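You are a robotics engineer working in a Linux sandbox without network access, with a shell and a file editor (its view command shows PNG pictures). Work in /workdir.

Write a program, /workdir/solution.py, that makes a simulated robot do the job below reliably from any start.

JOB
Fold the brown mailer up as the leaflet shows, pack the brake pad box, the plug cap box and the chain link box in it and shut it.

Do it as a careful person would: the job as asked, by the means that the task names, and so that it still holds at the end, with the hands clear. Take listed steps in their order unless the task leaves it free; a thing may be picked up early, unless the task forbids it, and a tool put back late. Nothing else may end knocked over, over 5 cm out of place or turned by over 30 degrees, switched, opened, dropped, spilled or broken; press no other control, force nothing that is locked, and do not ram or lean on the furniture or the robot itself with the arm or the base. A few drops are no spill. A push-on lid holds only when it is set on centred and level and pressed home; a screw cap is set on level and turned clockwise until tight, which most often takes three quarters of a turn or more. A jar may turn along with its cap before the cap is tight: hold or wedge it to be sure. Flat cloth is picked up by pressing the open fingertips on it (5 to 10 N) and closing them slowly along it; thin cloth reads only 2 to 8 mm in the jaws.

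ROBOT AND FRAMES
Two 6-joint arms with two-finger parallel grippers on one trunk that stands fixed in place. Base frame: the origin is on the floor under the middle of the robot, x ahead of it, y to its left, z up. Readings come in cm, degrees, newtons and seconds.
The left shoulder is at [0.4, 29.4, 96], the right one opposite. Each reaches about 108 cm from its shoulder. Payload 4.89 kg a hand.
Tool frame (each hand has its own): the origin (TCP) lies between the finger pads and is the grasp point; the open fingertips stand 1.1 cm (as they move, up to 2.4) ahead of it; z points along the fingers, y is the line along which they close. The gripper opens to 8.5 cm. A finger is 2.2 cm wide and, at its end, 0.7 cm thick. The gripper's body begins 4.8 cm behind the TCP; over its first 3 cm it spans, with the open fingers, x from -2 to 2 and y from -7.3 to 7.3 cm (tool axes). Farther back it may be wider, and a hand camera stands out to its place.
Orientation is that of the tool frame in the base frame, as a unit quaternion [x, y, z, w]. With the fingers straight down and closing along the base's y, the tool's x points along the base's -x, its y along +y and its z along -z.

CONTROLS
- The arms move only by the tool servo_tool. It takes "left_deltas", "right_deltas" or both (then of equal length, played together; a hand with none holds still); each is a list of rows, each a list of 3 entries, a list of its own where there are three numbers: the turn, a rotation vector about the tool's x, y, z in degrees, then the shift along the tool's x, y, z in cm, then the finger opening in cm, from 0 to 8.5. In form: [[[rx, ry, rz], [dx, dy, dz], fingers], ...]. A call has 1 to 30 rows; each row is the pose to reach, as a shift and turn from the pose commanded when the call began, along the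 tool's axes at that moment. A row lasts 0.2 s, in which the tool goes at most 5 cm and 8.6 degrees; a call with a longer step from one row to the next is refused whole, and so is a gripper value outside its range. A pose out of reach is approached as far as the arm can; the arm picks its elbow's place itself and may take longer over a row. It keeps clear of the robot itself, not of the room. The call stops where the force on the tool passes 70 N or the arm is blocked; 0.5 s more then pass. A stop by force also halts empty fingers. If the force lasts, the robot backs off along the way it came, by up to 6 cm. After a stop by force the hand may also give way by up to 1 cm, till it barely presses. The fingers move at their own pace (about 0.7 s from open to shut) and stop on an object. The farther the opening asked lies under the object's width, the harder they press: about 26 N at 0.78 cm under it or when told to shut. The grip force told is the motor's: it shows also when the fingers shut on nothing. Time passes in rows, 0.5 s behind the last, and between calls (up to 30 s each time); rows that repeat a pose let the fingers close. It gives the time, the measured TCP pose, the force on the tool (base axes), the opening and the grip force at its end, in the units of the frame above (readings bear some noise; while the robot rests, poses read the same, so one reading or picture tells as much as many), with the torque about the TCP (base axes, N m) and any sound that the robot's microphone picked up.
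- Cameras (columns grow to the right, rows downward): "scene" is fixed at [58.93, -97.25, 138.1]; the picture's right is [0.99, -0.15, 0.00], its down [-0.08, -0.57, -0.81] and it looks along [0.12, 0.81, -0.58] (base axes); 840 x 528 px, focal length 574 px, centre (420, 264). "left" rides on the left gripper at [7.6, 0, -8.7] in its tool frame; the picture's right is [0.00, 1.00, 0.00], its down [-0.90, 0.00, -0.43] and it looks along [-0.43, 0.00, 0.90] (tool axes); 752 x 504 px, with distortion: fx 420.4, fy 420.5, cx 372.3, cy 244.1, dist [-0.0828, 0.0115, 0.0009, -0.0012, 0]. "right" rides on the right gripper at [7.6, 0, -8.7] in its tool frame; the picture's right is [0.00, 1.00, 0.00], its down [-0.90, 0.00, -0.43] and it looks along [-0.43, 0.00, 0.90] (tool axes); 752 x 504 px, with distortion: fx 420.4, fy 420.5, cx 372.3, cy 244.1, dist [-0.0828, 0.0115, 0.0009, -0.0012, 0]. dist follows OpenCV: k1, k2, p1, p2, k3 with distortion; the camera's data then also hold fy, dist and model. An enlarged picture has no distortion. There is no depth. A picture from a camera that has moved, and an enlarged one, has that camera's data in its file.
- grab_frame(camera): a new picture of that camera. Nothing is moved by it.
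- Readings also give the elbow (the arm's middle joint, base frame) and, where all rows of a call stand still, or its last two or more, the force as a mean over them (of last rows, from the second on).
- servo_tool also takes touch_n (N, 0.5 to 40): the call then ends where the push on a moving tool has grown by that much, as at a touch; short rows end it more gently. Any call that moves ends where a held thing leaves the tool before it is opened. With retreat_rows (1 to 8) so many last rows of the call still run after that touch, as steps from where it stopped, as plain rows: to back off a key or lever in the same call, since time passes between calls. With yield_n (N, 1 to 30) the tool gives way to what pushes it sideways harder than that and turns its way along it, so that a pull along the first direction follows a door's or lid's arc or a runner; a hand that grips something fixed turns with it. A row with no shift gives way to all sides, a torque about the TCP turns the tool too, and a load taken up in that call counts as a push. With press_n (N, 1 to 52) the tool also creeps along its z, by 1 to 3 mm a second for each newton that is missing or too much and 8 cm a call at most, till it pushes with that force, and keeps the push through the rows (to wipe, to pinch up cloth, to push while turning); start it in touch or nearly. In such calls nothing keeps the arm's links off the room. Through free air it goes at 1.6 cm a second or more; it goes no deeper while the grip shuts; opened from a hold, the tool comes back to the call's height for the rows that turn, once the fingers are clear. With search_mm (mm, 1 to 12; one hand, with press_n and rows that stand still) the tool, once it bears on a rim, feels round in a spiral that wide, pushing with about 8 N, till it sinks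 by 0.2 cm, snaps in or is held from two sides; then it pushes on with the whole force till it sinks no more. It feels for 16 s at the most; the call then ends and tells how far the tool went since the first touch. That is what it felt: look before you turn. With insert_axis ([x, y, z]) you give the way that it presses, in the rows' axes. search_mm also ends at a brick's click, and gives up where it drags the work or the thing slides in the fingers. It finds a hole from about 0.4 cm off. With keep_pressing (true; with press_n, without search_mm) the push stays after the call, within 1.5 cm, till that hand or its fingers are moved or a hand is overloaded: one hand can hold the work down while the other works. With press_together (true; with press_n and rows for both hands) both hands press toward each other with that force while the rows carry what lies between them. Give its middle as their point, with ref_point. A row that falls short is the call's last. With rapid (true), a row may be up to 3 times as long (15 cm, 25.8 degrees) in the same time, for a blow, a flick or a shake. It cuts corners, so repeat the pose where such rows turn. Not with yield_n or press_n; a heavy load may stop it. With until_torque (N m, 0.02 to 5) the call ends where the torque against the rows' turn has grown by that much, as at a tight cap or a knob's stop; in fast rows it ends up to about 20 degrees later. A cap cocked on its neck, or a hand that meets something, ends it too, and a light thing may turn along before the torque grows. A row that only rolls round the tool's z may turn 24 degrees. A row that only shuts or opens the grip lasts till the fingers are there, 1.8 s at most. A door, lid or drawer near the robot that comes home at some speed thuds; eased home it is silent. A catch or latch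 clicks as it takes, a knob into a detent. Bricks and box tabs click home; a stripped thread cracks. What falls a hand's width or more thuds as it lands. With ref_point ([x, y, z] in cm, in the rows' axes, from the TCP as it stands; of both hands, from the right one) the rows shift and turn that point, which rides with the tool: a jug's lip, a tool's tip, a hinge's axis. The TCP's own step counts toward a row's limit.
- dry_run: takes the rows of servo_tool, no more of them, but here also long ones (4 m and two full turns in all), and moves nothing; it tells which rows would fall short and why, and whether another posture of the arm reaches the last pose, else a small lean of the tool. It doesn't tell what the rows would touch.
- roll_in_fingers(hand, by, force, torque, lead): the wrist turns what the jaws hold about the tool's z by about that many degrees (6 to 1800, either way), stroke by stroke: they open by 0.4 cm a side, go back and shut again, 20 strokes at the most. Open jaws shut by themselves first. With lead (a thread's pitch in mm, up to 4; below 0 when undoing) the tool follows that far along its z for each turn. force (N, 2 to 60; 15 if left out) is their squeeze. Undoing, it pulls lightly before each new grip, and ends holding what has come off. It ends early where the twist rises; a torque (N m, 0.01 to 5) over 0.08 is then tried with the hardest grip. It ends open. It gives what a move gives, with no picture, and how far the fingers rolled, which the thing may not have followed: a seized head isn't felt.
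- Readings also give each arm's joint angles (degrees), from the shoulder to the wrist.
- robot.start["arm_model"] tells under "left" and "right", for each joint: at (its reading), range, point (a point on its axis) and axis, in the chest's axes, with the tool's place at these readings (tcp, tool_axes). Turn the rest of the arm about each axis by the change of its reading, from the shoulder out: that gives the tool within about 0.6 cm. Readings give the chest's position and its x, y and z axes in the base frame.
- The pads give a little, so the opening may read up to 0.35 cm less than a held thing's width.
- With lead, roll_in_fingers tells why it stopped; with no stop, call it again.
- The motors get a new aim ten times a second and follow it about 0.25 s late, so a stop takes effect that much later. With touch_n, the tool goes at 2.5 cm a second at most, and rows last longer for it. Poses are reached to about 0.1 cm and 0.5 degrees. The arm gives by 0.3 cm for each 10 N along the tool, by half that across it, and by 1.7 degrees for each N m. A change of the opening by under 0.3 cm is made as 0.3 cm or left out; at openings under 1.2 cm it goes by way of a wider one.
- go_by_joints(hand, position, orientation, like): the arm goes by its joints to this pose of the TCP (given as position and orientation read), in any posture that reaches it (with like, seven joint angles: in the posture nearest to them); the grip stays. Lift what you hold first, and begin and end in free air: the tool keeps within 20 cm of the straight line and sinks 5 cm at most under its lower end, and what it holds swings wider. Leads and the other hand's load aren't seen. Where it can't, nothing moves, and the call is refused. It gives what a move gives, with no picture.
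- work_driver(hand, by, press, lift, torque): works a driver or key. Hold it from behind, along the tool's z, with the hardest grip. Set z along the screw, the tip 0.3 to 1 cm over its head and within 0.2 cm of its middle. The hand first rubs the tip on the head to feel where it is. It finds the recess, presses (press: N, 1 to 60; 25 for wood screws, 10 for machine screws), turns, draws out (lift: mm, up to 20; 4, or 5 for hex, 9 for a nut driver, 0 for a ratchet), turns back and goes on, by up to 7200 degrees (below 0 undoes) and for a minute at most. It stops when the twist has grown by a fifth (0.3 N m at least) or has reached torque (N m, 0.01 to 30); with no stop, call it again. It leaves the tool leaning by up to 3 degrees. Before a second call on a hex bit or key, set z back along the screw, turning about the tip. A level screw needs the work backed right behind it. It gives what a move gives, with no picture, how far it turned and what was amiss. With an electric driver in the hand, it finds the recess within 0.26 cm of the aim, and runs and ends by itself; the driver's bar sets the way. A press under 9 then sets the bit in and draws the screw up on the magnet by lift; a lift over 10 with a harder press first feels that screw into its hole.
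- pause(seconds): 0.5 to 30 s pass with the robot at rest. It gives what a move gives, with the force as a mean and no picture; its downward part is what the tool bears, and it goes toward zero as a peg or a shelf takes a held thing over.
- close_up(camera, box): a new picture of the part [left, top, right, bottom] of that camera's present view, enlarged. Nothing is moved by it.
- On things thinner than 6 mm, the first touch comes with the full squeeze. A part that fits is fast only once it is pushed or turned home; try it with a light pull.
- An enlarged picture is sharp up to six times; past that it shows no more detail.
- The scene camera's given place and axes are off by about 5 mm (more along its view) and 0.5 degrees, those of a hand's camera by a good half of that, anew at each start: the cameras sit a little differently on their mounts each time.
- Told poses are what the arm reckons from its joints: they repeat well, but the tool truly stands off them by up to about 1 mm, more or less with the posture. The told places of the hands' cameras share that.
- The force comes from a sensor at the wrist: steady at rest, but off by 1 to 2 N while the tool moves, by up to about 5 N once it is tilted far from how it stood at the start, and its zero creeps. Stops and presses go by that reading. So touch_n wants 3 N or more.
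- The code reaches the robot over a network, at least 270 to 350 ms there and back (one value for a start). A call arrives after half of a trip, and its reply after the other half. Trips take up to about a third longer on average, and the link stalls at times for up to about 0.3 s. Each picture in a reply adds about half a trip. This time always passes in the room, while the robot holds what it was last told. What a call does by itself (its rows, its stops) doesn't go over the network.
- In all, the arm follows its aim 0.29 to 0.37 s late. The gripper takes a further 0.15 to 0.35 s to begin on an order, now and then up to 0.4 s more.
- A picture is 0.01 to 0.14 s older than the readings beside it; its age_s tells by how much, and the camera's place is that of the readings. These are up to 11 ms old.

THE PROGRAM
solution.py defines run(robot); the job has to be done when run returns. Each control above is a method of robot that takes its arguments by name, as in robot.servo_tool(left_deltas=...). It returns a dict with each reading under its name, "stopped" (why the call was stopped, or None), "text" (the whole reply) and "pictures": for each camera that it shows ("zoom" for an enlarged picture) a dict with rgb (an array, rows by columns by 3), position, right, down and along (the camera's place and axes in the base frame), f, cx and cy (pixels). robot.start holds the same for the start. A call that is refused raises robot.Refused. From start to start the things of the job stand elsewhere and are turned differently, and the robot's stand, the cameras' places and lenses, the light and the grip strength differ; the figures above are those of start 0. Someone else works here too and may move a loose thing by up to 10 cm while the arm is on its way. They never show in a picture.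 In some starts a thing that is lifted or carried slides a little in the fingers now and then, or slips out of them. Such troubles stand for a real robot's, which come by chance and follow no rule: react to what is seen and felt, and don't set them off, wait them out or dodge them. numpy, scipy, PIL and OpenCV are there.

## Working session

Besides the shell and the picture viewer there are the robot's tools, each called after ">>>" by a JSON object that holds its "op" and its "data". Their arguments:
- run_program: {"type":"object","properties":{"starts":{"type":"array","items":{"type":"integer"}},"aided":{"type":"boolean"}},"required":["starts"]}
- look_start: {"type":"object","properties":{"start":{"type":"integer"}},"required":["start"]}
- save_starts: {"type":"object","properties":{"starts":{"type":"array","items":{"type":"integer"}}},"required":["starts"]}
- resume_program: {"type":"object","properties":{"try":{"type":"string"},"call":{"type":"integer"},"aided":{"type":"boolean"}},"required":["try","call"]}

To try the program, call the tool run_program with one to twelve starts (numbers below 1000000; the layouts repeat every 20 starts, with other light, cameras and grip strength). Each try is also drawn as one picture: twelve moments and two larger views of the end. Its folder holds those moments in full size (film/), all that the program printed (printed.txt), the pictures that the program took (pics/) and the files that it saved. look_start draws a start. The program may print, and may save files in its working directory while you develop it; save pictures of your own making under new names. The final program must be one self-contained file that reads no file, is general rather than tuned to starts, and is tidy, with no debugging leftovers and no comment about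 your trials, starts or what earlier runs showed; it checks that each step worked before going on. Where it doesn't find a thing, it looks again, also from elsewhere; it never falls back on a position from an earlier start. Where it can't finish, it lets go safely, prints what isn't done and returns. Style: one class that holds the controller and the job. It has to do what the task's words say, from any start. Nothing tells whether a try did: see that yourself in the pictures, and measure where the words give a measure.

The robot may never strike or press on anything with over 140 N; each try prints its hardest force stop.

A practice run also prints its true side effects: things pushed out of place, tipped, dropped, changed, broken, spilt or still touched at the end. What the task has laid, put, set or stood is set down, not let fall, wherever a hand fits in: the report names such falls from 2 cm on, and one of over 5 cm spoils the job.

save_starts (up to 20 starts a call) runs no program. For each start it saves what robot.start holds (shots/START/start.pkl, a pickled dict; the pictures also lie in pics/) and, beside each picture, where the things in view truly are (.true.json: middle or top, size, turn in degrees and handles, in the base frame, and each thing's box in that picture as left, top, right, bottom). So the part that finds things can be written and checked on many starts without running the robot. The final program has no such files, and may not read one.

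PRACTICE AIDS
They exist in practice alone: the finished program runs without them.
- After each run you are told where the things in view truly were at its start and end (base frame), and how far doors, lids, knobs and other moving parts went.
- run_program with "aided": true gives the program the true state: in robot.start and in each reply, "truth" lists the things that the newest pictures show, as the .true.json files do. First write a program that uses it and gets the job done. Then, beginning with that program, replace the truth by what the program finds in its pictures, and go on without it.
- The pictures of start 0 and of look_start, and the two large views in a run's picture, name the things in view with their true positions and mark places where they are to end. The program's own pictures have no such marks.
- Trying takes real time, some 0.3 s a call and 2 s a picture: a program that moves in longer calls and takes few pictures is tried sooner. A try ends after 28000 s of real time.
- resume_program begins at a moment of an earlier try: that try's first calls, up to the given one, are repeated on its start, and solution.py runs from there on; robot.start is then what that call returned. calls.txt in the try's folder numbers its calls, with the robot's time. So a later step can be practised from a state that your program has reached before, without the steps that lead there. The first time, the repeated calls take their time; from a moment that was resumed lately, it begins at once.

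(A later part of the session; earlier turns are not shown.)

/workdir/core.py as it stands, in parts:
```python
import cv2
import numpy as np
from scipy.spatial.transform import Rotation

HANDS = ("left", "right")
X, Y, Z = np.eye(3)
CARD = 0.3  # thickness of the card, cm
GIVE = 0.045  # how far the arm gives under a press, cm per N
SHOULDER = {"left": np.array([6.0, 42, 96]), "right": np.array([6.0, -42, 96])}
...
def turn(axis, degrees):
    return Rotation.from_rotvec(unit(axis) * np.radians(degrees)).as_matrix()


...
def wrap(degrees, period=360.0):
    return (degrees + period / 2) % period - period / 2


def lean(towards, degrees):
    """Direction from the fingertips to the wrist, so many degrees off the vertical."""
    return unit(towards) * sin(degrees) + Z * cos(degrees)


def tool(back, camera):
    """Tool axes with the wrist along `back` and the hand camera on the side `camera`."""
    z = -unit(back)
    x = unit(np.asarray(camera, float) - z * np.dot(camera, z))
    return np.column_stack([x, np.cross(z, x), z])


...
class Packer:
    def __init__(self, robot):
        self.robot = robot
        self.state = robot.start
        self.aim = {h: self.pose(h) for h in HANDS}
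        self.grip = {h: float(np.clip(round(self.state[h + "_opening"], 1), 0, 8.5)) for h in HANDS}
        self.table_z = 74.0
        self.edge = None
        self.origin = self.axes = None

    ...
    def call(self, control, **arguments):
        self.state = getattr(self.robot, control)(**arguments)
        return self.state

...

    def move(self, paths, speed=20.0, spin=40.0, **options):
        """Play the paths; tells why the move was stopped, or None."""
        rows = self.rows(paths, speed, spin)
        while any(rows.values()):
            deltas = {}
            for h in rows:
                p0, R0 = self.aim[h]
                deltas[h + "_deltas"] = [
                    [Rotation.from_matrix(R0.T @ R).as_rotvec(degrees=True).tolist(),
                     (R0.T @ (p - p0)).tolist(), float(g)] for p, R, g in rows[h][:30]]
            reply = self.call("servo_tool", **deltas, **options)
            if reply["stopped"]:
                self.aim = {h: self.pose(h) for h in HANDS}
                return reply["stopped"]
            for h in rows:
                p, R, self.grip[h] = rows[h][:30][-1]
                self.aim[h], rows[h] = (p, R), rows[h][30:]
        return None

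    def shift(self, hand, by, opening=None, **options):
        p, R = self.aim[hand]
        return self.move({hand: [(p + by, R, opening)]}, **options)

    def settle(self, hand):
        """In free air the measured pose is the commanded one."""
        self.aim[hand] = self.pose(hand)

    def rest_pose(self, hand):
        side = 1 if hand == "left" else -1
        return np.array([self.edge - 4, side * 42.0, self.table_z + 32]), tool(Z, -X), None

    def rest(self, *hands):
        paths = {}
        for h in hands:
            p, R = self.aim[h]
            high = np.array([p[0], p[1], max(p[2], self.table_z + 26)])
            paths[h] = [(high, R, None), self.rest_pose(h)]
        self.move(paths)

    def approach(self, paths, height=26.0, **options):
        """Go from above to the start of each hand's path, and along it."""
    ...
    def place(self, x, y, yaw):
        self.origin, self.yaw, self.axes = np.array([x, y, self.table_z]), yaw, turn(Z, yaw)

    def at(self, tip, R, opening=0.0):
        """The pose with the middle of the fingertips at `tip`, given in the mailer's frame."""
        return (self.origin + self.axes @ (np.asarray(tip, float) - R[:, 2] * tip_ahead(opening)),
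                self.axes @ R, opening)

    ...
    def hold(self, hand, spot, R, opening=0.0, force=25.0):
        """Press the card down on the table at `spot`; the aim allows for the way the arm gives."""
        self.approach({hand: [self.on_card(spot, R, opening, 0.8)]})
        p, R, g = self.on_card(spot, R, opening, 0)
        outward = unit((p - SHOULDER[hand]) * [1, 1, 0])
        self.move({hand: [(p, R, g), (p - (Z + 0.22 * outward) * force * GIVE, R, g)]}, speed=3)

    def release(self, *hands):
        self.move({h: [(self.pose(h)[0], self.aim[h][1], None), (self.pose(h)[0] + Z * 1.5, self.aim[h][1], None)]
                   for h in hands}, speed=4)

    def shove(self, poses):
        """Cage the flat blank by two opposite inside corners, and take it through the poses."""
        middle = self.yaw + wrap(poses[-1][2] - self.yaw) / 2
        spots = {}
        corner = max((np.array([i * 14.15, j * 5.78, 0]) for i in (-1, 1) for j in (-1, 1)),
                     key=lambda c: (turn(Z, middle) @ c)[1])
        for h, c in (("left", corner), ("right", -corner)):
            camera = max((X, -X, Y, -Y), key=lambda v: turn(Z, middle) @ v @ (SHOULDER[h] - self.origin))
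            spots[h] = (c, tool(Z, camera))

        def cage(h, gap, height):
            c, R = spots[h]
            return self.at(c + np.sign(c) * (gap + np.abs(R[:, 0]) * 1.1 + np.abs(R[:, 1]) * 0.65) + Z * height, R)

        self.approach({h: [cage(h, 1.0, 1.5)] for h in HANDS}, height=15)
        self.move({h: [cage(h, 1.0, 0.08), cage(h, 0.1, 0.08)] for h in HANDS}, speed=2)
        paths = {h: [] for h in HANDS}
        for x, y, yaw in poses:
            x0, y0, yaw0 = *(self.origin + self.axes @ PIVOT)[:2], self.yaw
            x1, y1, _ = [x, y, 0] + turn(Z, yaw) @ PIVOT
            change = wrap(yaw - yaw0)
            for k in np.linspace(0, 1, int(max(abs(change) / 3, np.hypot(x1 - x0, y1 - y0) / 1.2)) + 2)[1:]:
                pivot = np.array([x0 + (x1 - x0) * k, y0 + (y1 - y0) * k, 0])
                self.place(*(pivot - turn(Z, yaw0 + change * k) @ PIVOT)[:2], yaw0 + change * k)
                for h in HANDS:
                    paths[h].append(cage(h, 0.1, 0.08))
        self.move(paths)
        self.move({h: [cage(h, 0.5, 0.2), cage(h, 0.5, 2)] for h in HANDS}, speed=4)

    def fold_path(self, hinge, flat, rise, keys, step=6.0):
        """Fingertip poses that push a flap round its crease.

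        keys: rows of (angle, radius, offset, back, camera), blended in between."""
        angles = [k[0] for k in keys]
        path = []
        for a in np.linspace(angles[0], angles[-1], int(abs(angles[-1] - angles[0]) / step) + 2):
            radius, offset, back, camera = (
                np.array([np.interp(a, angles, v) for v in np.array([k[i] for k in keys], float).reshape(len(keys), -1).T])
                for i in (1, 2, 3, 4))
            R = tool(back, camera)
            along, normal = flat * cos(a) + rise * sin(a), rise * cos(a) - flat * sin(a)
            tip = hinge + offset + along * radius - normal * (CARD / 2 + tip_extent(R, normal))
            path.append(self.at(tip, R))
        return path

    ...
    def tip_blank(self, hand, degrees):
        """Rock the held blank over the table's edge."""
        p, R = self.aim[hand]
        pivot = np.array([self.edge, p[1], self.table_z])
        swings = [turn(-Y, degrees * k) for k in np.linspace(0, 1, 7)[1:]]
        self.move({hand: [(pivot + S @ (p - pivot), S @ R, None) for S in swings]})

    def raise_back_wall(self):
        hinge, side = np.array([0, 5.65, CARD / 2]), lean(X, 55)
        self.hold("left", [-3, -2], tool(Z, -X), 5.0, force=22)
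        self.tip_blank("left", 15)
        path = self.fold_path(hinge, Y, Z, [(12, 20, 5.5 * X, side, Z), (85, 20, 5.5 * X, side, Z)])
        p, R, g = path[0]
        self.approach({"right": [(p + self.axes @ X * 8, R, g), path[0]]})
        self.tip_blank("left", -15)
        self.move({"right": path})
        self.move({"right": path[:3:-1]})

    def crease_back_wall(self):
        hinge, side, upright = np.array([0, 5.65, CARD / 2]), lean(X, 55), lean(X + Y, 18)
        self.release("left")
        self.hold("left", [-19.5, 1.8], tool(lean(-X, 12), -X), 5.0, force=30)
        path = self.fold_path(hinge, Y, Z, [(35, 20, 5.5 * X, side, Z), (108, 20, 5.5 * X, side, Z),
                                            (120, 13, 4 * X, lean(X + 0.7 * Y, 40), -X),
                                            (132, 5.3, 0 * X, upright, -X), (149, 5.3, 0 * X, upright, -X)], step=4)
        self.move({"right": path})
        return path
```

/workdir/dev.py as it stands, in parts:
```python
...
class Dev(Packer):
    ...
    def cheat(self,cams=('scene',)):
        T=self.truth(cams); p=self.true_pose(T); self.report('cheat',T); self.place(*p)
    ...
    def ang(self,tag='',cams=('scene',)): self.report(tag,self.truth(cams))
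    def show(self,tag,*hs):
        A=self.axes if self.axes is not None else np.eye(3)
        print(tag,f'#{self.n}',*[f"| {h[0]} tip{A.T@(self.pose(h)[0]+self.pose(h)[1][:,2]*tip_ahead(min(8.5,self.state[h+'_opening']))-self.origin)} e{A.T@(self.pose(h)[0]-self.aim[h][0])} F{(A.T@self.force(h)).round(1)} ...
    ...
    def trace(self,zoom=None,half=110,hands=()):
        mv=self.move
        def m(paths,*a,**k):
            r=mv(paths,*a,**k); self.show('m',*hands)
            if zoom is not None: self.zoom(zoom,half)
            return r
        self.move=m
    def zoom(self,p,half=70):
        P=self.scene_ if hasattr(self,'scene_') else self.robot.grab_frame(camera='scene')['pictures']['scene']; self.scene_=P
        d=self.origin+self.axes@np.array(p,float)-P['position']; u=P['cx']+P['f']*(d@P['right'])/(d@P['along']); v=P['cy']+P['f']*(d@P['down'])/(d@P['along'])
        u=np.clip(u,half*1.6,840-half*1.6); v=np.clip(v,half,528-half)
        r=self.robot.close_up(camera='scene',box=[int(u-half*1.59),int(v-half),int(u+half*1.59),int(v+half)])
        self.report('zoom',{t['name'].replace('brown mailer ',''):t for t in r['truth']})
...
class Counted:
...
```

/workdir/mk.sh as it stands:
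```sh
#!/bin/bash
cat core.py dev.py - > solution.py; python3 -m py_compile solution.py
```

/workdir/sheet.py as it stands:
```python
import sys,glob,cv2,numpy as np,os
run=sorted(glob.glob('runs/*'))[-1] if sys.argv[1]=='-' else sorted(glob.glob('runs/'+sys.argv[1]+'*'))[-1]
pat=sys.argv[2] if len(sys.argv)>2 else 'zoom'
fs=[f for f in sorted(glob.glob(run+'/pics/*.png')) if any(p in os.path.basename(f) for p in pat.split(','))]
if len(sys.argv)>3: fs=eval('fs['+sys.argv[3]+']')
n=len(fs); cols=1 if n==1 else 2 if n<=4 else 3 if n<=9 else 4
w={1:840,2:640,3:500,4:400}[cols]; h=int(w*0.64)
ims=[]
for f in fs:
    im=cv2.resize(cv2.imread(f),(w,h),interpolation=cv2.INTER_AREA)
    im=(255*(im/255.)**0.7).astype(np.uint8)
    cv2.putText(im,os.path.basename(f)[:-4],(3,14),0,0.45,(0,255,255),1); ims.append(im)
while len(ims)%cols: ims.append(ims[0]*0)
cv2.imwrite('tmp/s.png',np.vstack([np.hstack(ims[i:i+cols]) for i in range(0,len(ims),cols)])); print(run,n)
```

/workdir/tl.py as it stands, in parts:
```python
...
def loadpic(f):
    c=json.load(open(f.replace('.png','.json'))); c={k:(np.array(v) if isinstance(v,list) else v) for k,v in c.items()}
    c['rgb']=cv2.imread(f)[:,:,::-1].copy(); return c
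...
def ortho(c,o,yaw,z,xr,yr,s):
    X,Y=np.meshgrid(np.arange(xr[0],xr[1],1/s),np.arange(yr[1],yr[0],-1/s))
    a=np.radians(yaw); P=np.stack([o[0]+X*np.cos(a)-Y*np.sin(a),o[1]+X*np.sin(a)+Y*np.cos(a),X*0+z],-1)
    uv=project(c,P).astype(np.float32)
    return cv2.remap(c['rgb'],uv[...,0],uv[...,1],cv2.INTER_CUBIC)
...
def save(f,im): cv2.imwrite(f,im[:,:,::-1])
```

```bash
cd /workdir && python3 - <<'EOF'
s=open('core.py').read()
s=s.replace("def shove(self, poses):","def shove(self, poses, low=-0.08, step=0.6):")
s=s.replace("cage(h, 1.0, 0.08), cage(h, 0.1, 0.08)","cage(h, 1.0, low), cage(h, 0.1, low)").replace("cage(h, 0.1, 0.08)","cage(h, 0.1, low)")
s=s.replace("abs(change) / 3, np.hypot(x1 - x0, y1 - y0) / 1.2","abs(change) * 0.33 / step, np.hypot(x1 - x0, y1 - y0) / step")
open('core.py','w').write(s)
EOF
./mk.sh <<'EOF'
def run(robot):
    c=Dev(Counted(robot)); c.edge=63.0
    c.rest('left','right'); c.cheat()
    mv=c.move
    def m(paths,*a,**k):
        r=mv(paths,*a,**k)
        if len(paths['left'])>5: c.show('m')
        return r
    c.move=m
    for low,step,goal in ((-0.08,0.6,(72,0,-90)),(-0.08,0.6,(65,0,-90)),(0.08,0.4,(74,-6,-70)),(-0.08,1.2,(70,2,-110)),(-0.2,0.6,(76,-5,-60)),(0,0.6,(65,0,-90))):
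        c.shove([goal],low,step); c.rest('left','right'); print(low,step,goal); c.cheat()
EOF
```

```text
(no output)
```

>>> {"op": "run_program", "data": {"starts": [9], "aided": true}}

```text
start 9: the program ran to its end; ended at 105 s after 38 calls; force stops 2, the hardest at 94 N; side effects: none; picture: runs/016_start9/film.png
truly, at the start (base frame, cm): brown mailer middle [72.3, -11.1, 74.1], turned -89.0 degrees; brake pad box middle [83.0, 23.7, 74.8], turned 144.0 degrees; brown mailer inside top [72.7, -11.1, 74.3], turned -89.0 degrees; plug cap box middle [98.9, -36.7, 74.8], turned 36.0 degrees; chain link box middle [69.7, -45.1, 74.8], turned 106.0 degrees; brown mailer left inner wall middle [72.2, 8.7, 74.1], turned to 0.0 degrees (shut 90.0, open 0.0); brown mailer left wall top middle [72.2, 5.1, 74.1], turned to 0.0 degrees (shut 90.0, open 0.0); brown mailer left front ear middle [63.5, 0.4, 74.1], turned to -0.0 degrees (shut 90.0, open 0.0); brown mailer left outer wall middle [72.2, 1.5, 74.1], turned to -0.0 degrees (shut 90.0, open 0.0); brown mailer left back ear middle [81.0, 0.5, 74.1], turned to 0.0 degrees (shut 90.0, open 0.0); brown mailer front wall middle [63.5, -11.1, 74.1], turned to -0.0 degrees (shut 90.0, open 0.0); brown mailer right inner wall middle [72.5, -30.8, 74.1], turned to 0.0 degrees (shut 90.0, open 0.0); brown mailer right wall top middle [72.5, -27.2, 74.1], turned to 0.0 degrees (shut 90.0, open 0.0); brown mailer left lid wing middle [89.9, -0.3, 74.1], turned to 0.0 degrees (shut 90.0, open 0.0); brown mailer back wall middle [81.3, -11.0, 74.1], turned to -0.0 degrees (shut 90.0, open 0.0); brown mailer right front ear middle [63.7, -22.6, 74.1], turned to -0.0 degrees (shut 90.0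, open 0.0)
truly, at the end (base frame, cm): brown mailer middle [65.1, 0.1, 74.3], turned -90.0 degrees; brake pad box middle [83.5, 24.1, 74.8], turned 145.0 degrees; brown mailer inside top [65.5, 0.1, 74.4], turned -90.0 degrees; plug cap box middle [98.9, -36.7, 74.8], turned 36.0 degrees; chain link box middle [69.7, -45.1, 74.8], turned 106.0 degrees; brown mailer left inner wall middle [65.1, 19.8, 74.2], turned to 0.3 degrees (shut 90.0, open 0.0); brown mailer right inner wall middle [65.0, -19.6, 74.2], turned to 1.3 degrees (shut 90.0, open 0.0); brown mailer left wall top middle [65.1, 16.3, 74.2], turned to 0.4 degrees (shut 90.0, open 0.0); brown mailer right wall top middle [65.0, -16.1, 74.2], turned to 1.3 degrees (shut 90.0, open 0.0); brown mailer left outer wall middle [65.1, 12.7, 74.2], turned to 0.6 degrees (shut 90.0, open 0.0); brown mailer right outer wall middle [65.0, -12.5, 74.3], turned to -2.3 degrees (shut 90.0, open 0.0); brown mailer left front ear middle [56.4, 11.6, 74.5], turned to -1.6 degrees (shut 90.0, open 0.0); brown mailer right front ear middle [56.2, -11.3, 74.2], turned to -14.5 degrees (shut 90.0, open 0.0)
truly, parts that move: brown mailer left inner wall turns from 90 (shut) to 0 (open) degrees: 0 at the start, 0 to 0.3 on the way, 0.3 at the end; brown mailer left wall top turns from 90 (shut) to 0 (open) degrees: 0 at the start, 0 to 0.4 on the way, 0.4 at the end; brown mailer left front ear turns from 90 (shut) to 0 (open) degrees: -0 at the start, -2.1 to 0.1 on the way, -1.6 at the end; brown mailer left outer wall turns from 90 (shut) to 0 (open) degrees: -0 at the start, -0 to 0.9 on the way, 0.6 at the end; brown mailer left back ear turns from 90 (shut) to 0 (open) degrees: 0 at the start, 0 to 1 on the way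, 1 at the end; brown mailer front wall turns from 90 (shut) to 0 (open) degrees: -0 at the start, -0.2 to 8.9 on the way, 8.8 at the end; brown mailer right inner wall turns from 90 (shut) to 0 (open) degrees: 0 at the start, 0 to 1.4 on the way, 1.3 at the end; brown mailer right wall top turns from 90 (shut) to 0 (open) degrees: 0 at the start, 0 to 1.6 on the way, 1.3 at the end
  [cheat] #2  pose [ 72.3 -11.1 -89. ] tilt 0
m #5 | l tip[-14.96   6.95   0.05] e[-0.07 -0.03  0.13] F[ 2.7 -1.4  3.1] g0.0 | r tip[14.84 -6.99 -0.03] e[-0.06 -0.01  0.05] F[ 0.3 -0.  -0.2] g0.0
-0.08 0.6 (72, 0, -90)
  [cheat] #8  pose [ 71.9   0.  -90. ] tilt 0 off [-0.  -0.1] 0.0
m #11 | l tip[-14.94   7.     0.04] e[-0.04  0.01  0.12] F[0.9 2.4 2.8] g0.0 | r tip[14.84 -7.   -0.01] e[-0.06 -0.02  0.07] F[-0.3  0.8  0.1] g0.0
-0.08 0.6 (65, 0, -90)
  [cheat] #14  pose [ 65.8   -0.3  -87.23] tilt 0 off [0.3 0.8] 2.8
m #17 | l tip[-15.4    6.51   0.13] e[-0.05 -0.01  0.05] F[-1.   0.4  0.2] g0.0 | r tip[14.86 -6.95  0.09] e[-0.03  0.03  0.01] F[ 0.8 -0.3  0.1] g0.0
0.08 0.4 (74, -6, -70)
  [cheat] #20 rFE=-9 rO=-4 pose [ 73.9  -6.  -70. ] tilt 1 off [-0.03 -0.09] 0.0
m #23 | l tip[-14.96   6.89   0.06] e[-0.06 -0.08  0.14] F[ 0.3 -1.8  3.8] g0.0 | r tip[14.87 -6.97 -0.09] e[-0.03  0.01 -0.01] F[ 1.1 -0.6 -0.2] g0.0
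-0.08 1.2 (70, 2, -110)
  [cheat] #26  pose [  69.7    2.1 -109. ] tilt 1 off [ 0.01 -0.32] 1.0
   >> 29 stopped in row 13 (right hand): the force on the tool passed its limit at 83 N (the readings are from after the stop); the commanded pose is now the measured one
m #29 | l tip[-15.44  11.73   0.04] e[0. 0. 0.] F[-1.7 -1.6  4. ] g0.0 | r tip[  1.   -16.86  -0.29] e[0. 0. 0.] F[-1.1 -3.7  1.2] g0.0
   >> 30 stopped in row 6 (right hand): the force on the tool passed its limit at 94 N (the readings are from after the stop); the commanded pose is now the measured one
-0.2 0.6 (76, -5, -60)
  [cheat] #32 rFE=-14 rO=-4 pose [ 69.7  -0.6 -94. ] tilt 1 off [-6.96 -3.26] -34.0
m #35 | l tip[-14.95  -6.98  -0.17] e[-0.05  0.   -0.17] F[-0.1 -0.2  0.5] g0.0 | r tip[14.85  6.97  0.07] e[-0.07 -0.04  0.07] F[ 0.5  0.6 -0.2] g0.0
0 0.6 (65, 0, -90)
  [cheat] #38 lFE=-2 rFE=-14 rO=-2 pose [ 65.1    0.1  -90.31] tilt 1 off [-0.1  0.1] -0.3
```

```bash
cd /workdir && python3 - <<'EOF'
from tl import *
ims=[]
for s in range(20):
    c=loadpic(f'shots/{s}/pics/000_scene.png')
    im=ortho(c,(0,0),-90,74,(-75,75),(50,135),2.6)
    im=(255*(im/255.)**0.7).astype(np.uint8)
    for x in (60,80,100,120): cv2.line(im,(0,int((135-x)*2.6)),(8,int((135-x)*2.6)),(255,255,0),2)
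    cv2.line(im,(195,0),(195,10),(255,255,0),2)
    cv2.putText(im,str(s),(12,16),0,0.6,(255,0,0),2); ims.append(im)
save('tmp/s.png',np.vstack([np.hstack(ims[i:i+4]) for i in range(0,20,4)]))
EOF
```

```text
(no output)
```

View /workdir/tmp/s.png

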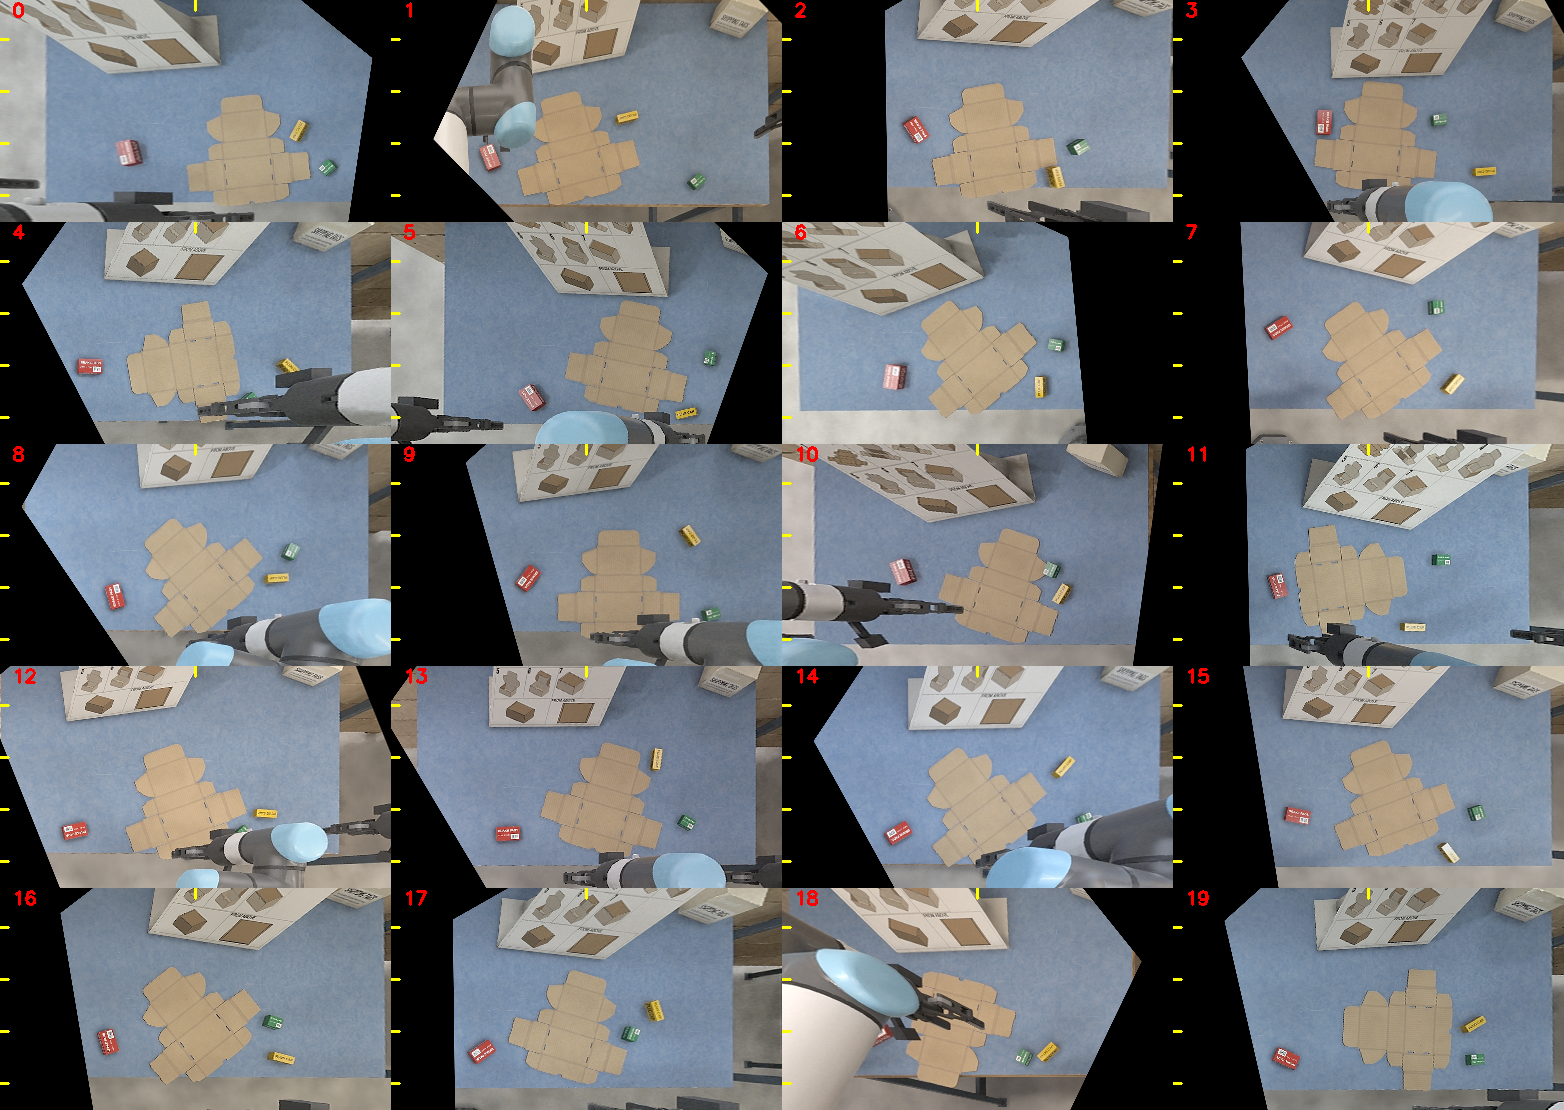

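```bash
cd /workdir && python3 - <<'EOF'
s=open('core.py').read()
a=s.index("    def shove(self"); b=s.index("    def fold_path(self")
s=s[:a]+'''    def shove(self, corners, route):
        """Set a fingertip into an inside corner of the flat blank on each side, and take it along the route."""
        middle = turn(Z, route[len(route) // 2][2])
        tools = {h: tool(Z, max((X, -X, Y, -Y), key=lambda v: middle @ v @ (SHOULDER[h] - self.origin))) for h in HANDS}

        def cage(h, gap, height):
            R, corner = tools[h], corners[h]
            return self.at(corner + np.sign(corner) * (gap + np.abs(R) @ [1.1, 0.65, 0]) + Z * height, R)

        self.approach({h: [cage(h, 1.0, 1.5)] for h in HANDS}, height=12)
        self.move({h: [cage(h, 1.0, -0.06), cage(h, 0.1, -0.06)] for h in HANDS}, speed=2)
        paths = {h: [] for h in HANDS}
        for pose in route:
            self.place(*pose)
            for h in HANDS:
                paths[h].append(cage(h, 0.1, -0.06))
        self.move(paths, speed=3.5)
        self.move({h: [cage(h, 0.5, 0.2), cage(h, 0.5, 2)] for h in HANDS}, speed=4)

    def rolling_route(self, y):
        """Poses that turn the lid away from the robot while little of the blank overhangs the edge."""
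        def reach(yaw):
            return -(OUTLINE @ turn(Z, yaw).T)[:, 0].min()

        change = wrap(-90 - self.yaw)
        overhang = self.edge + reach(self.yaw) - self.origin[0]
        y0 = (self.origin + self.axes @ PIVOT)[1]
        count = int(max(abs(change) / 2, abs(y - y0) / 0.6, abs(overhang - 3) / 0.3)) + 1
        route = []
        for k in np.arange(1, count + 1) / count:
            yaw = self.yaw + change * k
            out = overhang + (max(3, overhang) - overhang) * min(1, k * count * 0.6 / max(abs(3 - overhang), 0.1))
            route.append((self.edge + reach(yaw) - out, y0 + (y - y0) * k - (turn(Z, yaw) @ PIVOT)[1], yaw))
        return route

    def bring_to_edge(self):
        route = self.rolling_route(0.0)
        corner = max((CORNER * [i, j, 0] for i in (-1, 1) for j in (-1, 1)),
                     key=lambda c: (turn(Z, route[len(route) // 2][2]) @ c)[1])
        self.shove({"left": corner, "right": -corner}, route)
        self.shove({"left": CORNER * [-1, 1, 0], "right": CORNER}, [(self.edge + 2, self.origin[1], -90)])

'''+s[b:]
s=s.replace('''PIVOT =''','''HALF_OUTLINE = [(1, -12.1), (9, -12.1), (9, -11.9), (11.7, -11.75), (14.15, -10.35), (14.15, -5.8), (15.84, -5.78),
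                (16.51, -5.35), (22.7, -5.05), (22.9, -3), (22.7, -1.5), (22.7, 1.5), (22.9, 3), (22.7, 5.05),
                (16.51, 5.35), (15.84, 5.78), (14.15, 5.8), (14.15, 10.35), (11.7, 11.75), (9, 11.9), (8.4, 12.3),
                (10, 12.9), (12, 14.5), (13.75, 17), (13.75, 20.4), (8.3, 22.4), (8.19, 23.14), (7.7, 23.14),
                (7.7, 26.5), (7, 28.2), (5.3, 28.9)]
OUTLINE = np.array([(x, y, 0) for x, y in HALF_OUTLINE] + [(-x, y, 0) for x, y in HALF_OUTLINE[::-1]])
CORNER = np.array([14.15, 5.78, 0])  # inside corner between an ear and a side flap
PIVOT =''')
open('core.py','w').write(s)
EOF
./mk.sh <<'EOF'
def run(robot):
    c=Dev(Counted(robot)); c.edge=63.0
    c.rest('left','right'); c.cheat()
    c.bring_to_edge(); c.rest('left','right'); c.ang('after')
    c.trace([0,8,6])
    c.raise_back_wall()
    c.crease_back_wall()
EOF
```

```text
(no output)
```

>>> {"op": "run_program", "data": {"starts": [9], "aided": true}}

```text
start 9: the program ran to its end; ended at 79 s after 35 calls; force stops 0; side effects: parts mailer back is still touched; parts mailer left inner is still touched; picture: runs/017_start9/film.png
truly, at the start (base frame, cm): brown mailer middle [72.3, -11.1, 74.1], turned -89.0 degrees; brake pad box middle [83.0, 23.7, 74.8], turned 144.0 degrees; brown mailer inside top [72.7, -11.1, 74.3], turned -89.0 degrees; plug cap box middle [98.9, -36.7, 74.8], turned 36.0 degrees; chain link box middle [69.7, -45.1, 74.8], turned 106.0 degrees; brown mailer left inner wall middle [72.2, 8.7, 74.1], turned to 0.0 degrees (shut 90.0, open 0.0); brown mailer left wall top middle [72.2, 5.1, 74.1], turned to 0.0 degrees (shut 90.0, open 0.0); brown mailer left front ear middle [63.5, 0.4, 74.1], turned to -0.0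 degrees (shut 90.0, open 0.0); brown mailer left outer wall middle [72.2, 1.5, 74.1], turned to -0.0 degrees (shut 90.0, open 0.0); brown mailer left back ear middle [81.0, 0.5, 74.1], turned to 0.0 degrees (shut 90.0, open 0.0); brown mailer front wall middle [63.5, -11.1, 74.1], turned to -0.0 degrees (shut 90.0, open 0.0); brown mailer right inner wall middle [72.5, -30.8, 74.1], turned to 0.0 degrees (shut 90.0, open 0.0); brown mailer right wall top middle [72.5, -27.2, 74.1], turned to 0.0 degrees (shut 90.0, open 0.0); brown mailer left lid wing middle [89.9, -0.3, 74.1], turned to 0.0 degrees (shut 90.0, open 0.0); brown mailer back wall middle [81.3, -11.0, 74.1], turned to -0.0 degrees (shut 90.0, open 0.0); brown mailer right front ear middle [63.7, -22.6, 74.1], turned to -0.0 degrees (shut 90.0, open 0.0)
truly, at the end (base frame, cm): brown mailer middle [64.8, 0.3, 74.1], turned -90.0 degrees; brake pad box middle [83.0, 23.7, 74.8], turned 144.0 degrees; brown mailer inside top [65.2, 0.3, 74.3], turned -90.0 degrees; plug cap box middle [98.9, -36.7, 74.8], turned 36.0 degrees; brown mailer left inner wall middle [64.7, 20.0, 74.1], turned to 0.5 degrees (shut 90.0, open 0.0); brown mailer back wall middle [67.9, 0.3, 76.2], turned to 141.5 degrees (shut 90.0, open 0.0); brown mailer left wall top middle [64.8, 16.5, 74.1], turned to -0.5 degrees (shut 90.0, open 0.0); brown mailer lid middle [61.0, 0.3, 81.5], turned to 1.3 degrees (shut 90.0, open 0.0); brown mailer left outer wall middle [64.8, 12.9, 74.1], turned to 0.0 degrees (shut 90.0, open 0.0); brown mailer left back ear middle [68.2, 11.7, 76.4], turned to -9.3 degrees (shut 90.0, open 0.0); brown mailer right back ear middle [68.3, -11.2, 76.4], turned to -9.3 degrees (shut 90.0, open 0.0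); brown mailer right lid wing middle [61.0, -10.3, 81.5], turned to 0.4 degrees (shut 90.0, open 0.0); brown mailer left lid wing middle [60.9, 10.9, 81.5], turned to 0.0 degrees (shut 90.0, open 0.0); brown mailer front wall middle [55.9, 0.2, 74.1], turned to -0.0 degrees (shut 90.0, open 0.0); brown mailer right outer wall middle [64.8, -12.3, 74.1], turned to 0.0 degrees (shut 90.0, open 0.0); brown mailer left front ear middle [56.0, 11.7, 74.1], turned to -0.0 degrees (shut 90.0, open 0.0)
truly, parts that move: brown mailer left inner wall turns from 90 (shut) to 0 (open) degrees: 0 at the start, 0 to 0.6 on the way, 0.5 at the end; brown mailer left wall top turns from 90 (shut) to 0 (open) degrees: 0 at the start, -0.6 to 0 on the way, -0.5 at the end; brown mailer left front ear turns from 90 (shut) to 0 (open) degrees: -0 at the start, -0 to -0 on the way, -0 at the end; brown mailer left outer wall turns from 90 (shut) to 0 (open) degrees: -0 at the start, -0 to 0.1 on the way, 0 at the end; brown mailer left back ear turns from 90 (shut) to 0 (open) degrees: 0 at the start, -9.3 to 0.1 on the way, -9.3 at the end; brown mailer front wall turns from 90 (shut) to 0 (open) degrees: -0 at the start, -0 to -0 on the way, -0 at the end; brown mailer right inner wall turns from 90 (shut) to 0 (open) degrees: 0 at the start, 0 to 0 on the way, 0 at the end; brown mailer right wall top turns from 90 (shut) to 0 (open) degrees: 0 at the start, 0 to 0 on the way, 0 at the end
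p[-3.06 -2.06  1.15] e[-0.06 -0.06  0.05] F[ 0.1 -0.1  0.5] g5.01 | r tip[41.99 -5.96 29.61] e[-0.01  0.04  0.01] F[-0.1 -0.3 -0.2] g0.0
  [zoom] #14  pose [ 65.1   0.1 -90. ] tilt 0 off [-0.1  0.1] 0.0
m #15 | l tip[-3.03 -1.98  0.32] e[0.08 0.19 0.96] F[ 2.4 -0.  19.3] g5.24 | r tip[42.   -6.   29.63] e[0.   0.   0.03] F[-0.1 -0.5 -0.2] g0.0
  [zoom] #16  pose [ 65.1   0.1 -90. ] tilt 1 off [-0.1  0.1] 0.0
m #17 | l tip[-3.04 -2.04  0.3 ] e[ 0.08 -0.04  0.96] F[-1.  -4.8 19.8] g5.28 | r tip[41.99 -6.01 29.64] e[-0.01 -0.01  0.04] F[-0.  -0.4  0. ] g0.0
  [zoom] #18  pose [ 65.     0.1  -90.31] tilt 15 off [-0.1  0. ] -0.3
m #19 | l tip[-3.03 -2.06  0.29] e[ 0.09 -0.06  0.95] F[ 0.4 -5.1 19.7] g5.28 | r tip[ 5.56 25.61  2.75] e[0.05 0.05 0.09] F[ 0.4  1.5 -0.7] g0.0
  [zoom] #20  pose [ 65.     0.1  -90.31] tilt 15 off [-0.1  0. ] -0.3
m #21 | l tip[-3.03 -1.9   0.3 ] e[0.08 0.25 0.93] F[ 1.6 -0.3 17.4] g5.32 | r tip[ 5.45 25.53  2.68] e[-0.06 -0.03  0.02] F[-0.2 -0.1 -1.6] g0.0
  [zoom] #22 B=9 Lid=6 pose [ 65.1    0.1  -90.31] tilt 2 off [-0.1  0.1] -0.3
m #23 | l tip[-3.07 -1.82  0.29] e[0.05 0.33 0.92] F[ 1.3  3.5 17. ] g5.28 | r tip[ 5.5   8.88 20.03] e[ 0.   -0.03  0.09] F[-1.   1.6 -0.7] g0.0
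  [zoom] #24 B=76 Lid=9 Tuck=2 pose [ 65.     0.2  -89.69] tilt 3 off [-0.2  0. ] 0.3
m #25 | l tip[-3.07 -1.99  0.29] e[0.05 0.18 0.93] F[ 1.1 -0.1 19.1] g5.28 | r tip[ 5.45 23.2   9.95] e[-0.05 -0.03  0.08] F[-0.6  0.7 -0.4] g0.0
  [zoom] #26 B=36 pose [ 65.    0.2 -90. ] tilt 1 off [-0.2  0. ] 0.0
   >> 27 stopped in row 4 (left hand): the held thing left the tool; the commanded pose is now the measured one
m #27 | l tip[-3.09 -2.    1.65] e[0. 0. 0.] F[ 0.3  0.1 -0.2] g5.01 | r tip[ 5.46 23.22  9.92] e[0. 0. 0.] F[-0.9  0.7 -0.8] g0.0
  [zoom] #28 B=36 pose [ 65.    0.2 -90. ] tilt 0 off [-0.2  0. ] 0.0
m #29 | l tip[-19.55   1.81   1.33] e[-0.05  0.02 -0.  ] F[0.1 0.4 0.9] g5.01 | r tip[ 5.46 23.23  9.91] e[ 0.    0.01 -0.01] F[-1.3  0.5 -1. ] g0.0
  [zoom] #30 B=36 pose [ 64.9   0.2 -89. ] tilt 0 off [-0.2 -0.1] 1.0
m #31 | l tip[-19.54   1.73   0.5 ] e[0.08 0.2  1.25] F[ 4.6 -0.9 28.5] g5.4 | r tip[ 5.47 23.17  9.96] e[ 0.01 -0.05  0.04] F[-1.1  0.5 -1. ] g0.0
  [zoom] #32 B=36 pose [ 64.9   0.2 -89. ] tilt 0 off [-0.2 -0.1] 1.0
m #34 | l tip[-19.56   1.71   0.51] e[0.05 0.17 1.29] F[ 3.7 -1.3 28.8] g5.24 | r tip[0.03 1.64 3.91] e[0.03 0.21 0.54] F[-1.   6.6  9.7] g0.0
  [zoom] #35 B=141 lBE=-8 rBE=-8 pose [ 64.8   0.3 -90. ] tilt 0 off [-0.3 -0.2] 0.0
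```

```bash
cd /workdir && python3 - <<'EOF'
s=open('core.py').read()
a=s.index("    def move(self"); b=s.index("    def shift(self")
s=s[:a]+'''    def move(self, paths, speed=20.0, spin=40.0, **options):
        """Play the paths; tells why the move was stopped, or None. A hand without a path keeps its aim."""
        rows = self.rows(paths, speed, spin)
        while any(rows.values()):
            count = min(30, max(map(len, rows.values())))
            batch = {h: rows[h][:count] if h in rows else [(*self.aim[h], self.grip[h])] * count
                     for h in HANDS if h in rows or self.sent[h] is not self.aim[h]}
            deltas = {}
            for h in batch:
                p0, R0 = self.sent[h]
                deltas[h + "_deltas"] = [[Rotation.from_matrix(R0.T @ R).as_rotvec(degrees=True).tolist(),
                                          (R0.T @ (p - p0)).tolist(), float(g)] for p, R, g in batch[h]]
            reply = self.call("servo_tool", **deltas, **options)
            if reply["stopped"]:
                self.sent = {h: self.pose(h) for h in HANDS}
                if "left the tool" not in reply["text"]:
                    self.aim.update({h: self.sent[h] for h in rows})
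                    return reply["stopped"]
                count = max(1, int(re.search(r"stopped in row (\\d+)", reply["text"])[1]) - 1)
            for h in batch:
                p, R, self.grip[h] = batch[h][count - 1]
                self.aim[h] = (p, R)
                if not reply["stopped"]:
                    self.sent[h] = self.aim[h]
            rows = {h: rows[h][count:] for h in rows}
        return None

    def insist(self, hand, limit=1.2):
        """Make up for what the arm gives, till the tool stands where it was aimed."""
        goal, R = self.aim[hand]
        for _ in range(3):
            short = goal - self.pose(hand)[0]
            extra = self.aim[hand][0] - goal + 1.3 * short
            if np.linalg.norm(short) < 0.12 or np.linalg.norm(self.aim[hand][0] - goal) > limit - 0.05:
                break
            self.move({hand: [(goal + extra * min(1, limit / np.linalg.norm(extra)), R, None)]}, speed=2)

'''+s[b:]
a=s.index("    def settle(self"); b=s.index("    def rest_pose(self")
s=s[:a]+s[b:]
s=s.replace("import cv2\n","import re\n\nimport cv2\n")
s=s.replace("        self.grip = {h:","        self.sent = dict(self.aim)\n        self.grip = {h:")
a=s.index("    def raise_back_wall(self")
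s=s[:a]+'''    def raise_back_wall(self):
        hinge, side = np.array([0, 5.65, CARD / 2]), lean(X, 55)
        self.hold("left", [-3, -2], tool(Z, -X), 5.0, force=22)
        self.tip_blank("left", 15)
        path = self.fold_path(hinge, Y, Z, [(12, 20, 5.5 * X, side, Z), (85, 20, 5.5 * X, side, Z)])
        p, R, g = path[0]
        self.approach({"right": [(p + self.axes @ X * 8, R, g), path[0]]})
        self.tip_blank("left", -15)
        self.move({"right": path + path[:3:-1]})

    def crease_back_wall(self):
        hinge, side, upright = np.array([0, 5.65, CARD / 2]), lean(X, 55), lean(X + Y, 18)
        self.release("left")
        self.hold("left", [-19.5, 1.8], tool(lean(-X, 12), -X), 5.0, force=30)
        path = self.fold_path(hinge, Y, Z, [(35, 20, 5.5 * X, side, Z), (108, 20, 5.5 * X, side, Z),
                                            (120, 13, 4 * X, lean(X + 0.7 * Y, 40), -X),
                                            (132, 5.3, 0 * X, upright, -X), (150, 5.3, 0 * X, upright, -X)], step=4)
        self.move({"right": path})
        self.insist("right")
        self.move({"right": path[:9:-1]})
        self.shift("right", self.axes @ X * 18)
        self.release("left")

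    def fold_front_wall(self):
        hinge, low, upright = np.array([5, -5.65, CARD / 2]), lean(-Y, 45), lean(X * 0.7 - Y, 25)
        self.hold("left", [-6.5, 2], tool(lean(-Y, 8), -Y), 8.5, force=30)
        path = self.fold_path(hinge, -Y, Z, [(-15, 5.3, 0 * X, low, -Y), (70, 5.3, 0 * X, low, -Y),
                                             (120, 5.3, 0 * X, upright, -Y), (150, 5.3, 0 * X, upright, -Y)])
        p, R, g = path[0]
        self.rest("right")
        self.approach({"right": [(p + self.axes @ [6, -7, 0], R, g), (p - self.axes @ Y * 5, R, g)]}, height=15)
        self.move({"right": path}, speed=8)
        self.insist("right")
        self.move({"right": path[:13:-1]}, speed=10)
        self.shift("right", self.axes @ [5, -5, 8])

    def fold_ear(self, hand, end):
        """end: -1 for the ear of the front wall, 1 for that of the back wall."""
        out = X * SIDE[hand]
        hinge = out * 8.99 + Y * end * 5.65 + Z * 1.9
        first, last = lean(out, 52), lean(out - 0.2 * Y, 52)
        path = self.fold_path(hinge, out, -Y * end, [(-60, 5.0, 0 * X, first, -Y), (0, 3.8, 0 * X, first, -Y),
                                                     (90, 3.5, 0 * X, last, -Y), (168, 3.5, 0 * X, last, -Y)], step=9)
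        p, R, g = path[0]
        self.approach({hand: [(p + self.axes @ out * 7, R, g), path[0]]}, height=12)
        self.move({hand: path}, speed=6)
        self.show('ear',hand); self.ang()
        self.move({hand: path[:14:-1]}, speed=8)
        self.shift(hand, self.axes @ (out * 8 + Z * 2))
'''
s=s.replace('HANDS = ("left", "right")\n','HANDS = ("left", "right")\nSIDE = {"left": -1, "right": 1}\n')
open('core.py','w').write(s)
EOF
./mk.sh <<'EOF'
def run(robot):
    c=Dev(Counted(robot,12)); c.edge=63.0; c.place(65,0.1,-90)
    c.raise_back_wall()
    c.crease_back_wall(); c.zoom([0,0,6],90)
    c.fold_front_wall(); c.zoom([0,0,6],90); c.show('front')
    c.fold_ear('right',-1); c.zoom([0,0,6],90)
    c.fold_ear('right',1); c.zoom([0,0,6],90)
EOF
```

```text
(no output)
```

>>> {"op": "resume_program", "data": {"try": "017_start9", "call": 12, "aided": true}}

```text
start 9: the program ran to its end; ended at 158 s after 44 calls; force stops 0; side effects: parts mailer is still touched; parts mailer left side is still touched; picture: runs/018_start9/film.png
truly, at the start (base frame, cm): brown mailer middle [72.3, -11.1, 74.1], turned -89.0 degrees; brake pad box middle [83.0, 23.7, 74.8], turned 144.0 degrees; brown mailer inside top [72.7, -11.1, 74.3], turned -89.0 degrees; plug cap box middle [98.9, -36.7, 74.8], turned 36.0 degrees; chain link box middle [69.7, -45.1, 74.8], turned 106.0 degrees; brown mailer left inner wall middle [72.2, 8.7, 74.1], turned to 0.0 degrees (shut 90.0, open 0.0); brown mailer left wall top middle [72.2, 5.1, 74.1], turned to 0.0 degrees (shut 90.0, open 0.0); brown mailer left front ear middle [63.5, 0.4, 74.1], turned to -0.0 degrees (shut 90.0, open 0.0); brown mailer left outer wall middle [72.2, 1.5, 74.1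], turned to -0.0 degrees (shut 90.0, open 0.0); brown mailer left back ear middle [81.0, 0.5, 74.1], turned to 0.0 degrees (shut 90.0, open 0.0); brown mailer front wall middle [63.5, -11.1, 74.1], turned to -0.0 degrees (shut 90.0, open 0.0); brown mailer right inner wall middle [72.5, -30.8, 74.1], turned to 0.0 degrees (shut 90.0, open 0.0); brown mailer right wall top middle [72.5, -27.2, 74.1], turned to 0.0 degrees (shut 90.0, open 0.0); brown mailer left lid wing middle [89.9, -0.3, 74.1], turned to 0.0 degrees (shut 90.0, open 0.0); brown mailer back wall middle [81.3, -11.0, 74.1], turned to -0.0 degrees (shut 90.0, open 0.0); brown mailer right front ear middle [63.7, -22.6, 74.1], turned to -0.0 degrees (shut 90.0, open 0.0)
truly, at the end (base frame, cm): brown mailer middle [64.8, 0.3, 74.1], turned -89.0 degrees; brake pad box middle [83.0, 23.7, 74.8], turned 144.0 degrees; brown mailer inside top [65.2, 0.3, 74.3], turned -89.0 degrees; plug cap box middle [98.9, -36.7, 74.8], turned 36.0 degrees; chain link box middle [69.7, -45.1, 74.8], turned 106.0 degrees; brown mailer right inner wall middle [65.0, -19.4, 74.2], turned to -0.0 degrees (shut 90.0, open 0.0); brown mailer left outer wall middle [64.6, 12.9, 74.1], turned to 0.0 degrees (shut 90.0, open 0.0); brown mailer left back ear middle [71.6, 11.9, 77.0], turned to -9.3 degrees (shut 90.0, open 0.0); brown mailer right wall top middle [65.0, -15.9, 74.2], turned to 0.0 degrees (shut 90.0, open 0.0); brown mailer back wall middle [71.4, 0.4, 77.3], turned to 72.7 degrees (shut 90.0, open 0.0); brown mailer left wall top middle [64.6, 16.5, 74.1], turned to -0.0 degrees (shut 90.0, open 0.0); brown mailer right outer wall middle [64.9, -12.3, 74.1], turned to 0.0 degrees (shut 90.0, open 0.0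); brown mailer left front ear middle [57.6, 11.6, 77.0], turned to -19.3 degrees (shut 90.0, open 0.0); brown mailer front wall middle [58.5, 0.2, 77.3], turned to 78.6 degrees (shut 90.0, open 0.0); brown mailer right back ear middle [69.1, -8.9, 77.9], turned to 83.4 degrees (shut 90.0, open 0.0); brown mailer left lid wing middle [73.8, 11.0, 85.6], turned to 0.0 degrees (shut 90.0, open 0.0)
truly, parts that move: brown mailer left inner wall turns from 90 (shut) to 0 (open) degrees: 0 at the start, 0 to 0.6 on the way, 0.5 at the end; brown mailer left wall top turns from 90 (shut) to 0 (open) degrees: 0 at the start, -0.6 to 0 on the way, -0 at the end; brown mailer left front ear turns from 90 (shut) to 0 (open) degrees: -0 at the start, -42.3 to -0 on the way, -19.3 at the end; brown mailer left outer wall turns from 90 (shut) to 0 (open) degrees: -0 at the start, -0 to 0.1 on the way, 0 at the end; brown mailer left back ear turns from 90 (shut) to 0 (open) degrees: 0 at the start, -23.9 to 0.1 on the way, -9.3 at the end; brown mailer front wall turns from 90 (shut) to 0 (open) degrees: -0 at the start, -0 to 150.2 on the way, 78.6 at the end; brown mailer right inner wall turns from 90 (shut) to 0 (open) degrees: 0 at the start, 0 to 0 on the way, -0 at the end; brown mailer right wall top turns from 90 (shut) to 0 (open) degrees: 0 at the start, 0 to 0 on the way, 0 at the end
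   >> 19 stopped in row 4 (left hand): the held thing left the tool; the commanded pose is now the measured one
   >> 29 stopped in row 4 (left hand): the held thing left the tool; the commanded pose is now the measured one
  [zoom] #32 B=81 lBE=-9 rBE=-9 pose [ 64.7   0.3 -90. ] tilt 0 off [-0.2 -0.3] 0.0
  [zoom] #44 B=81 F=86 lBE=-9 lFE=-19 rBE=-9 rFE=-19 pose [ 64.8   0.3 -89. ] tilt 0 off [-0.2 -0.2] 1.0
front #44 | l tip[-6.53  1.99  0.46] e[0.12 0.24 1.36] F[-0.4  1.1 27.7] g8.55 | r tip[ 10.15 -13.82  12.65] e[ 0.16 -0.06  0.05] F[ 0.7  0.2 -1.4] g0.0
ear #46 | r tip[ 6.01 -3.57  1.95] e[ 0.15 -0.01  0.05] F[ 0.1  1.6 -0.4] g0.0
  [] #47 B=81 F=79 lBE=-9 lFE=-19 rBE=-9 rFE=159 pose [ 64.8    0.3  -89.38] tilt 0 off [-0.2 -0.2] 0.6
  [zoom] #50 B=81 F=79 lBE=-9 lFE=-19 rFE=86 pose [ 64.8    0.3  -89.38] tilt 0 off [-0.2 -0.2] 0.6
ear #52 | r tip[5.96 3.6  1.95] e[ 0.13 -0.07  0.05] F[ 0.2 -0.5 -1.1] g0.0
  [] #53 B=73 F=79 lBE=-9 lFE=-19 rBE=155 rFE=86 pose [ 64.8    0.3  -89.38] tilt 0 off [-0.2 -0.2] 0.6
  [zoom] #56 B=73 F=79 lBE=-9 lFE=-19 rBE=83 pose [ 64.8    0.3  -89.38] tilt 0 off [-0.2 -0.2] 0.6
```

```bash
cd /workdir && python3 sheet.py - zoom
```

```text
runs/018_start9 4
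```

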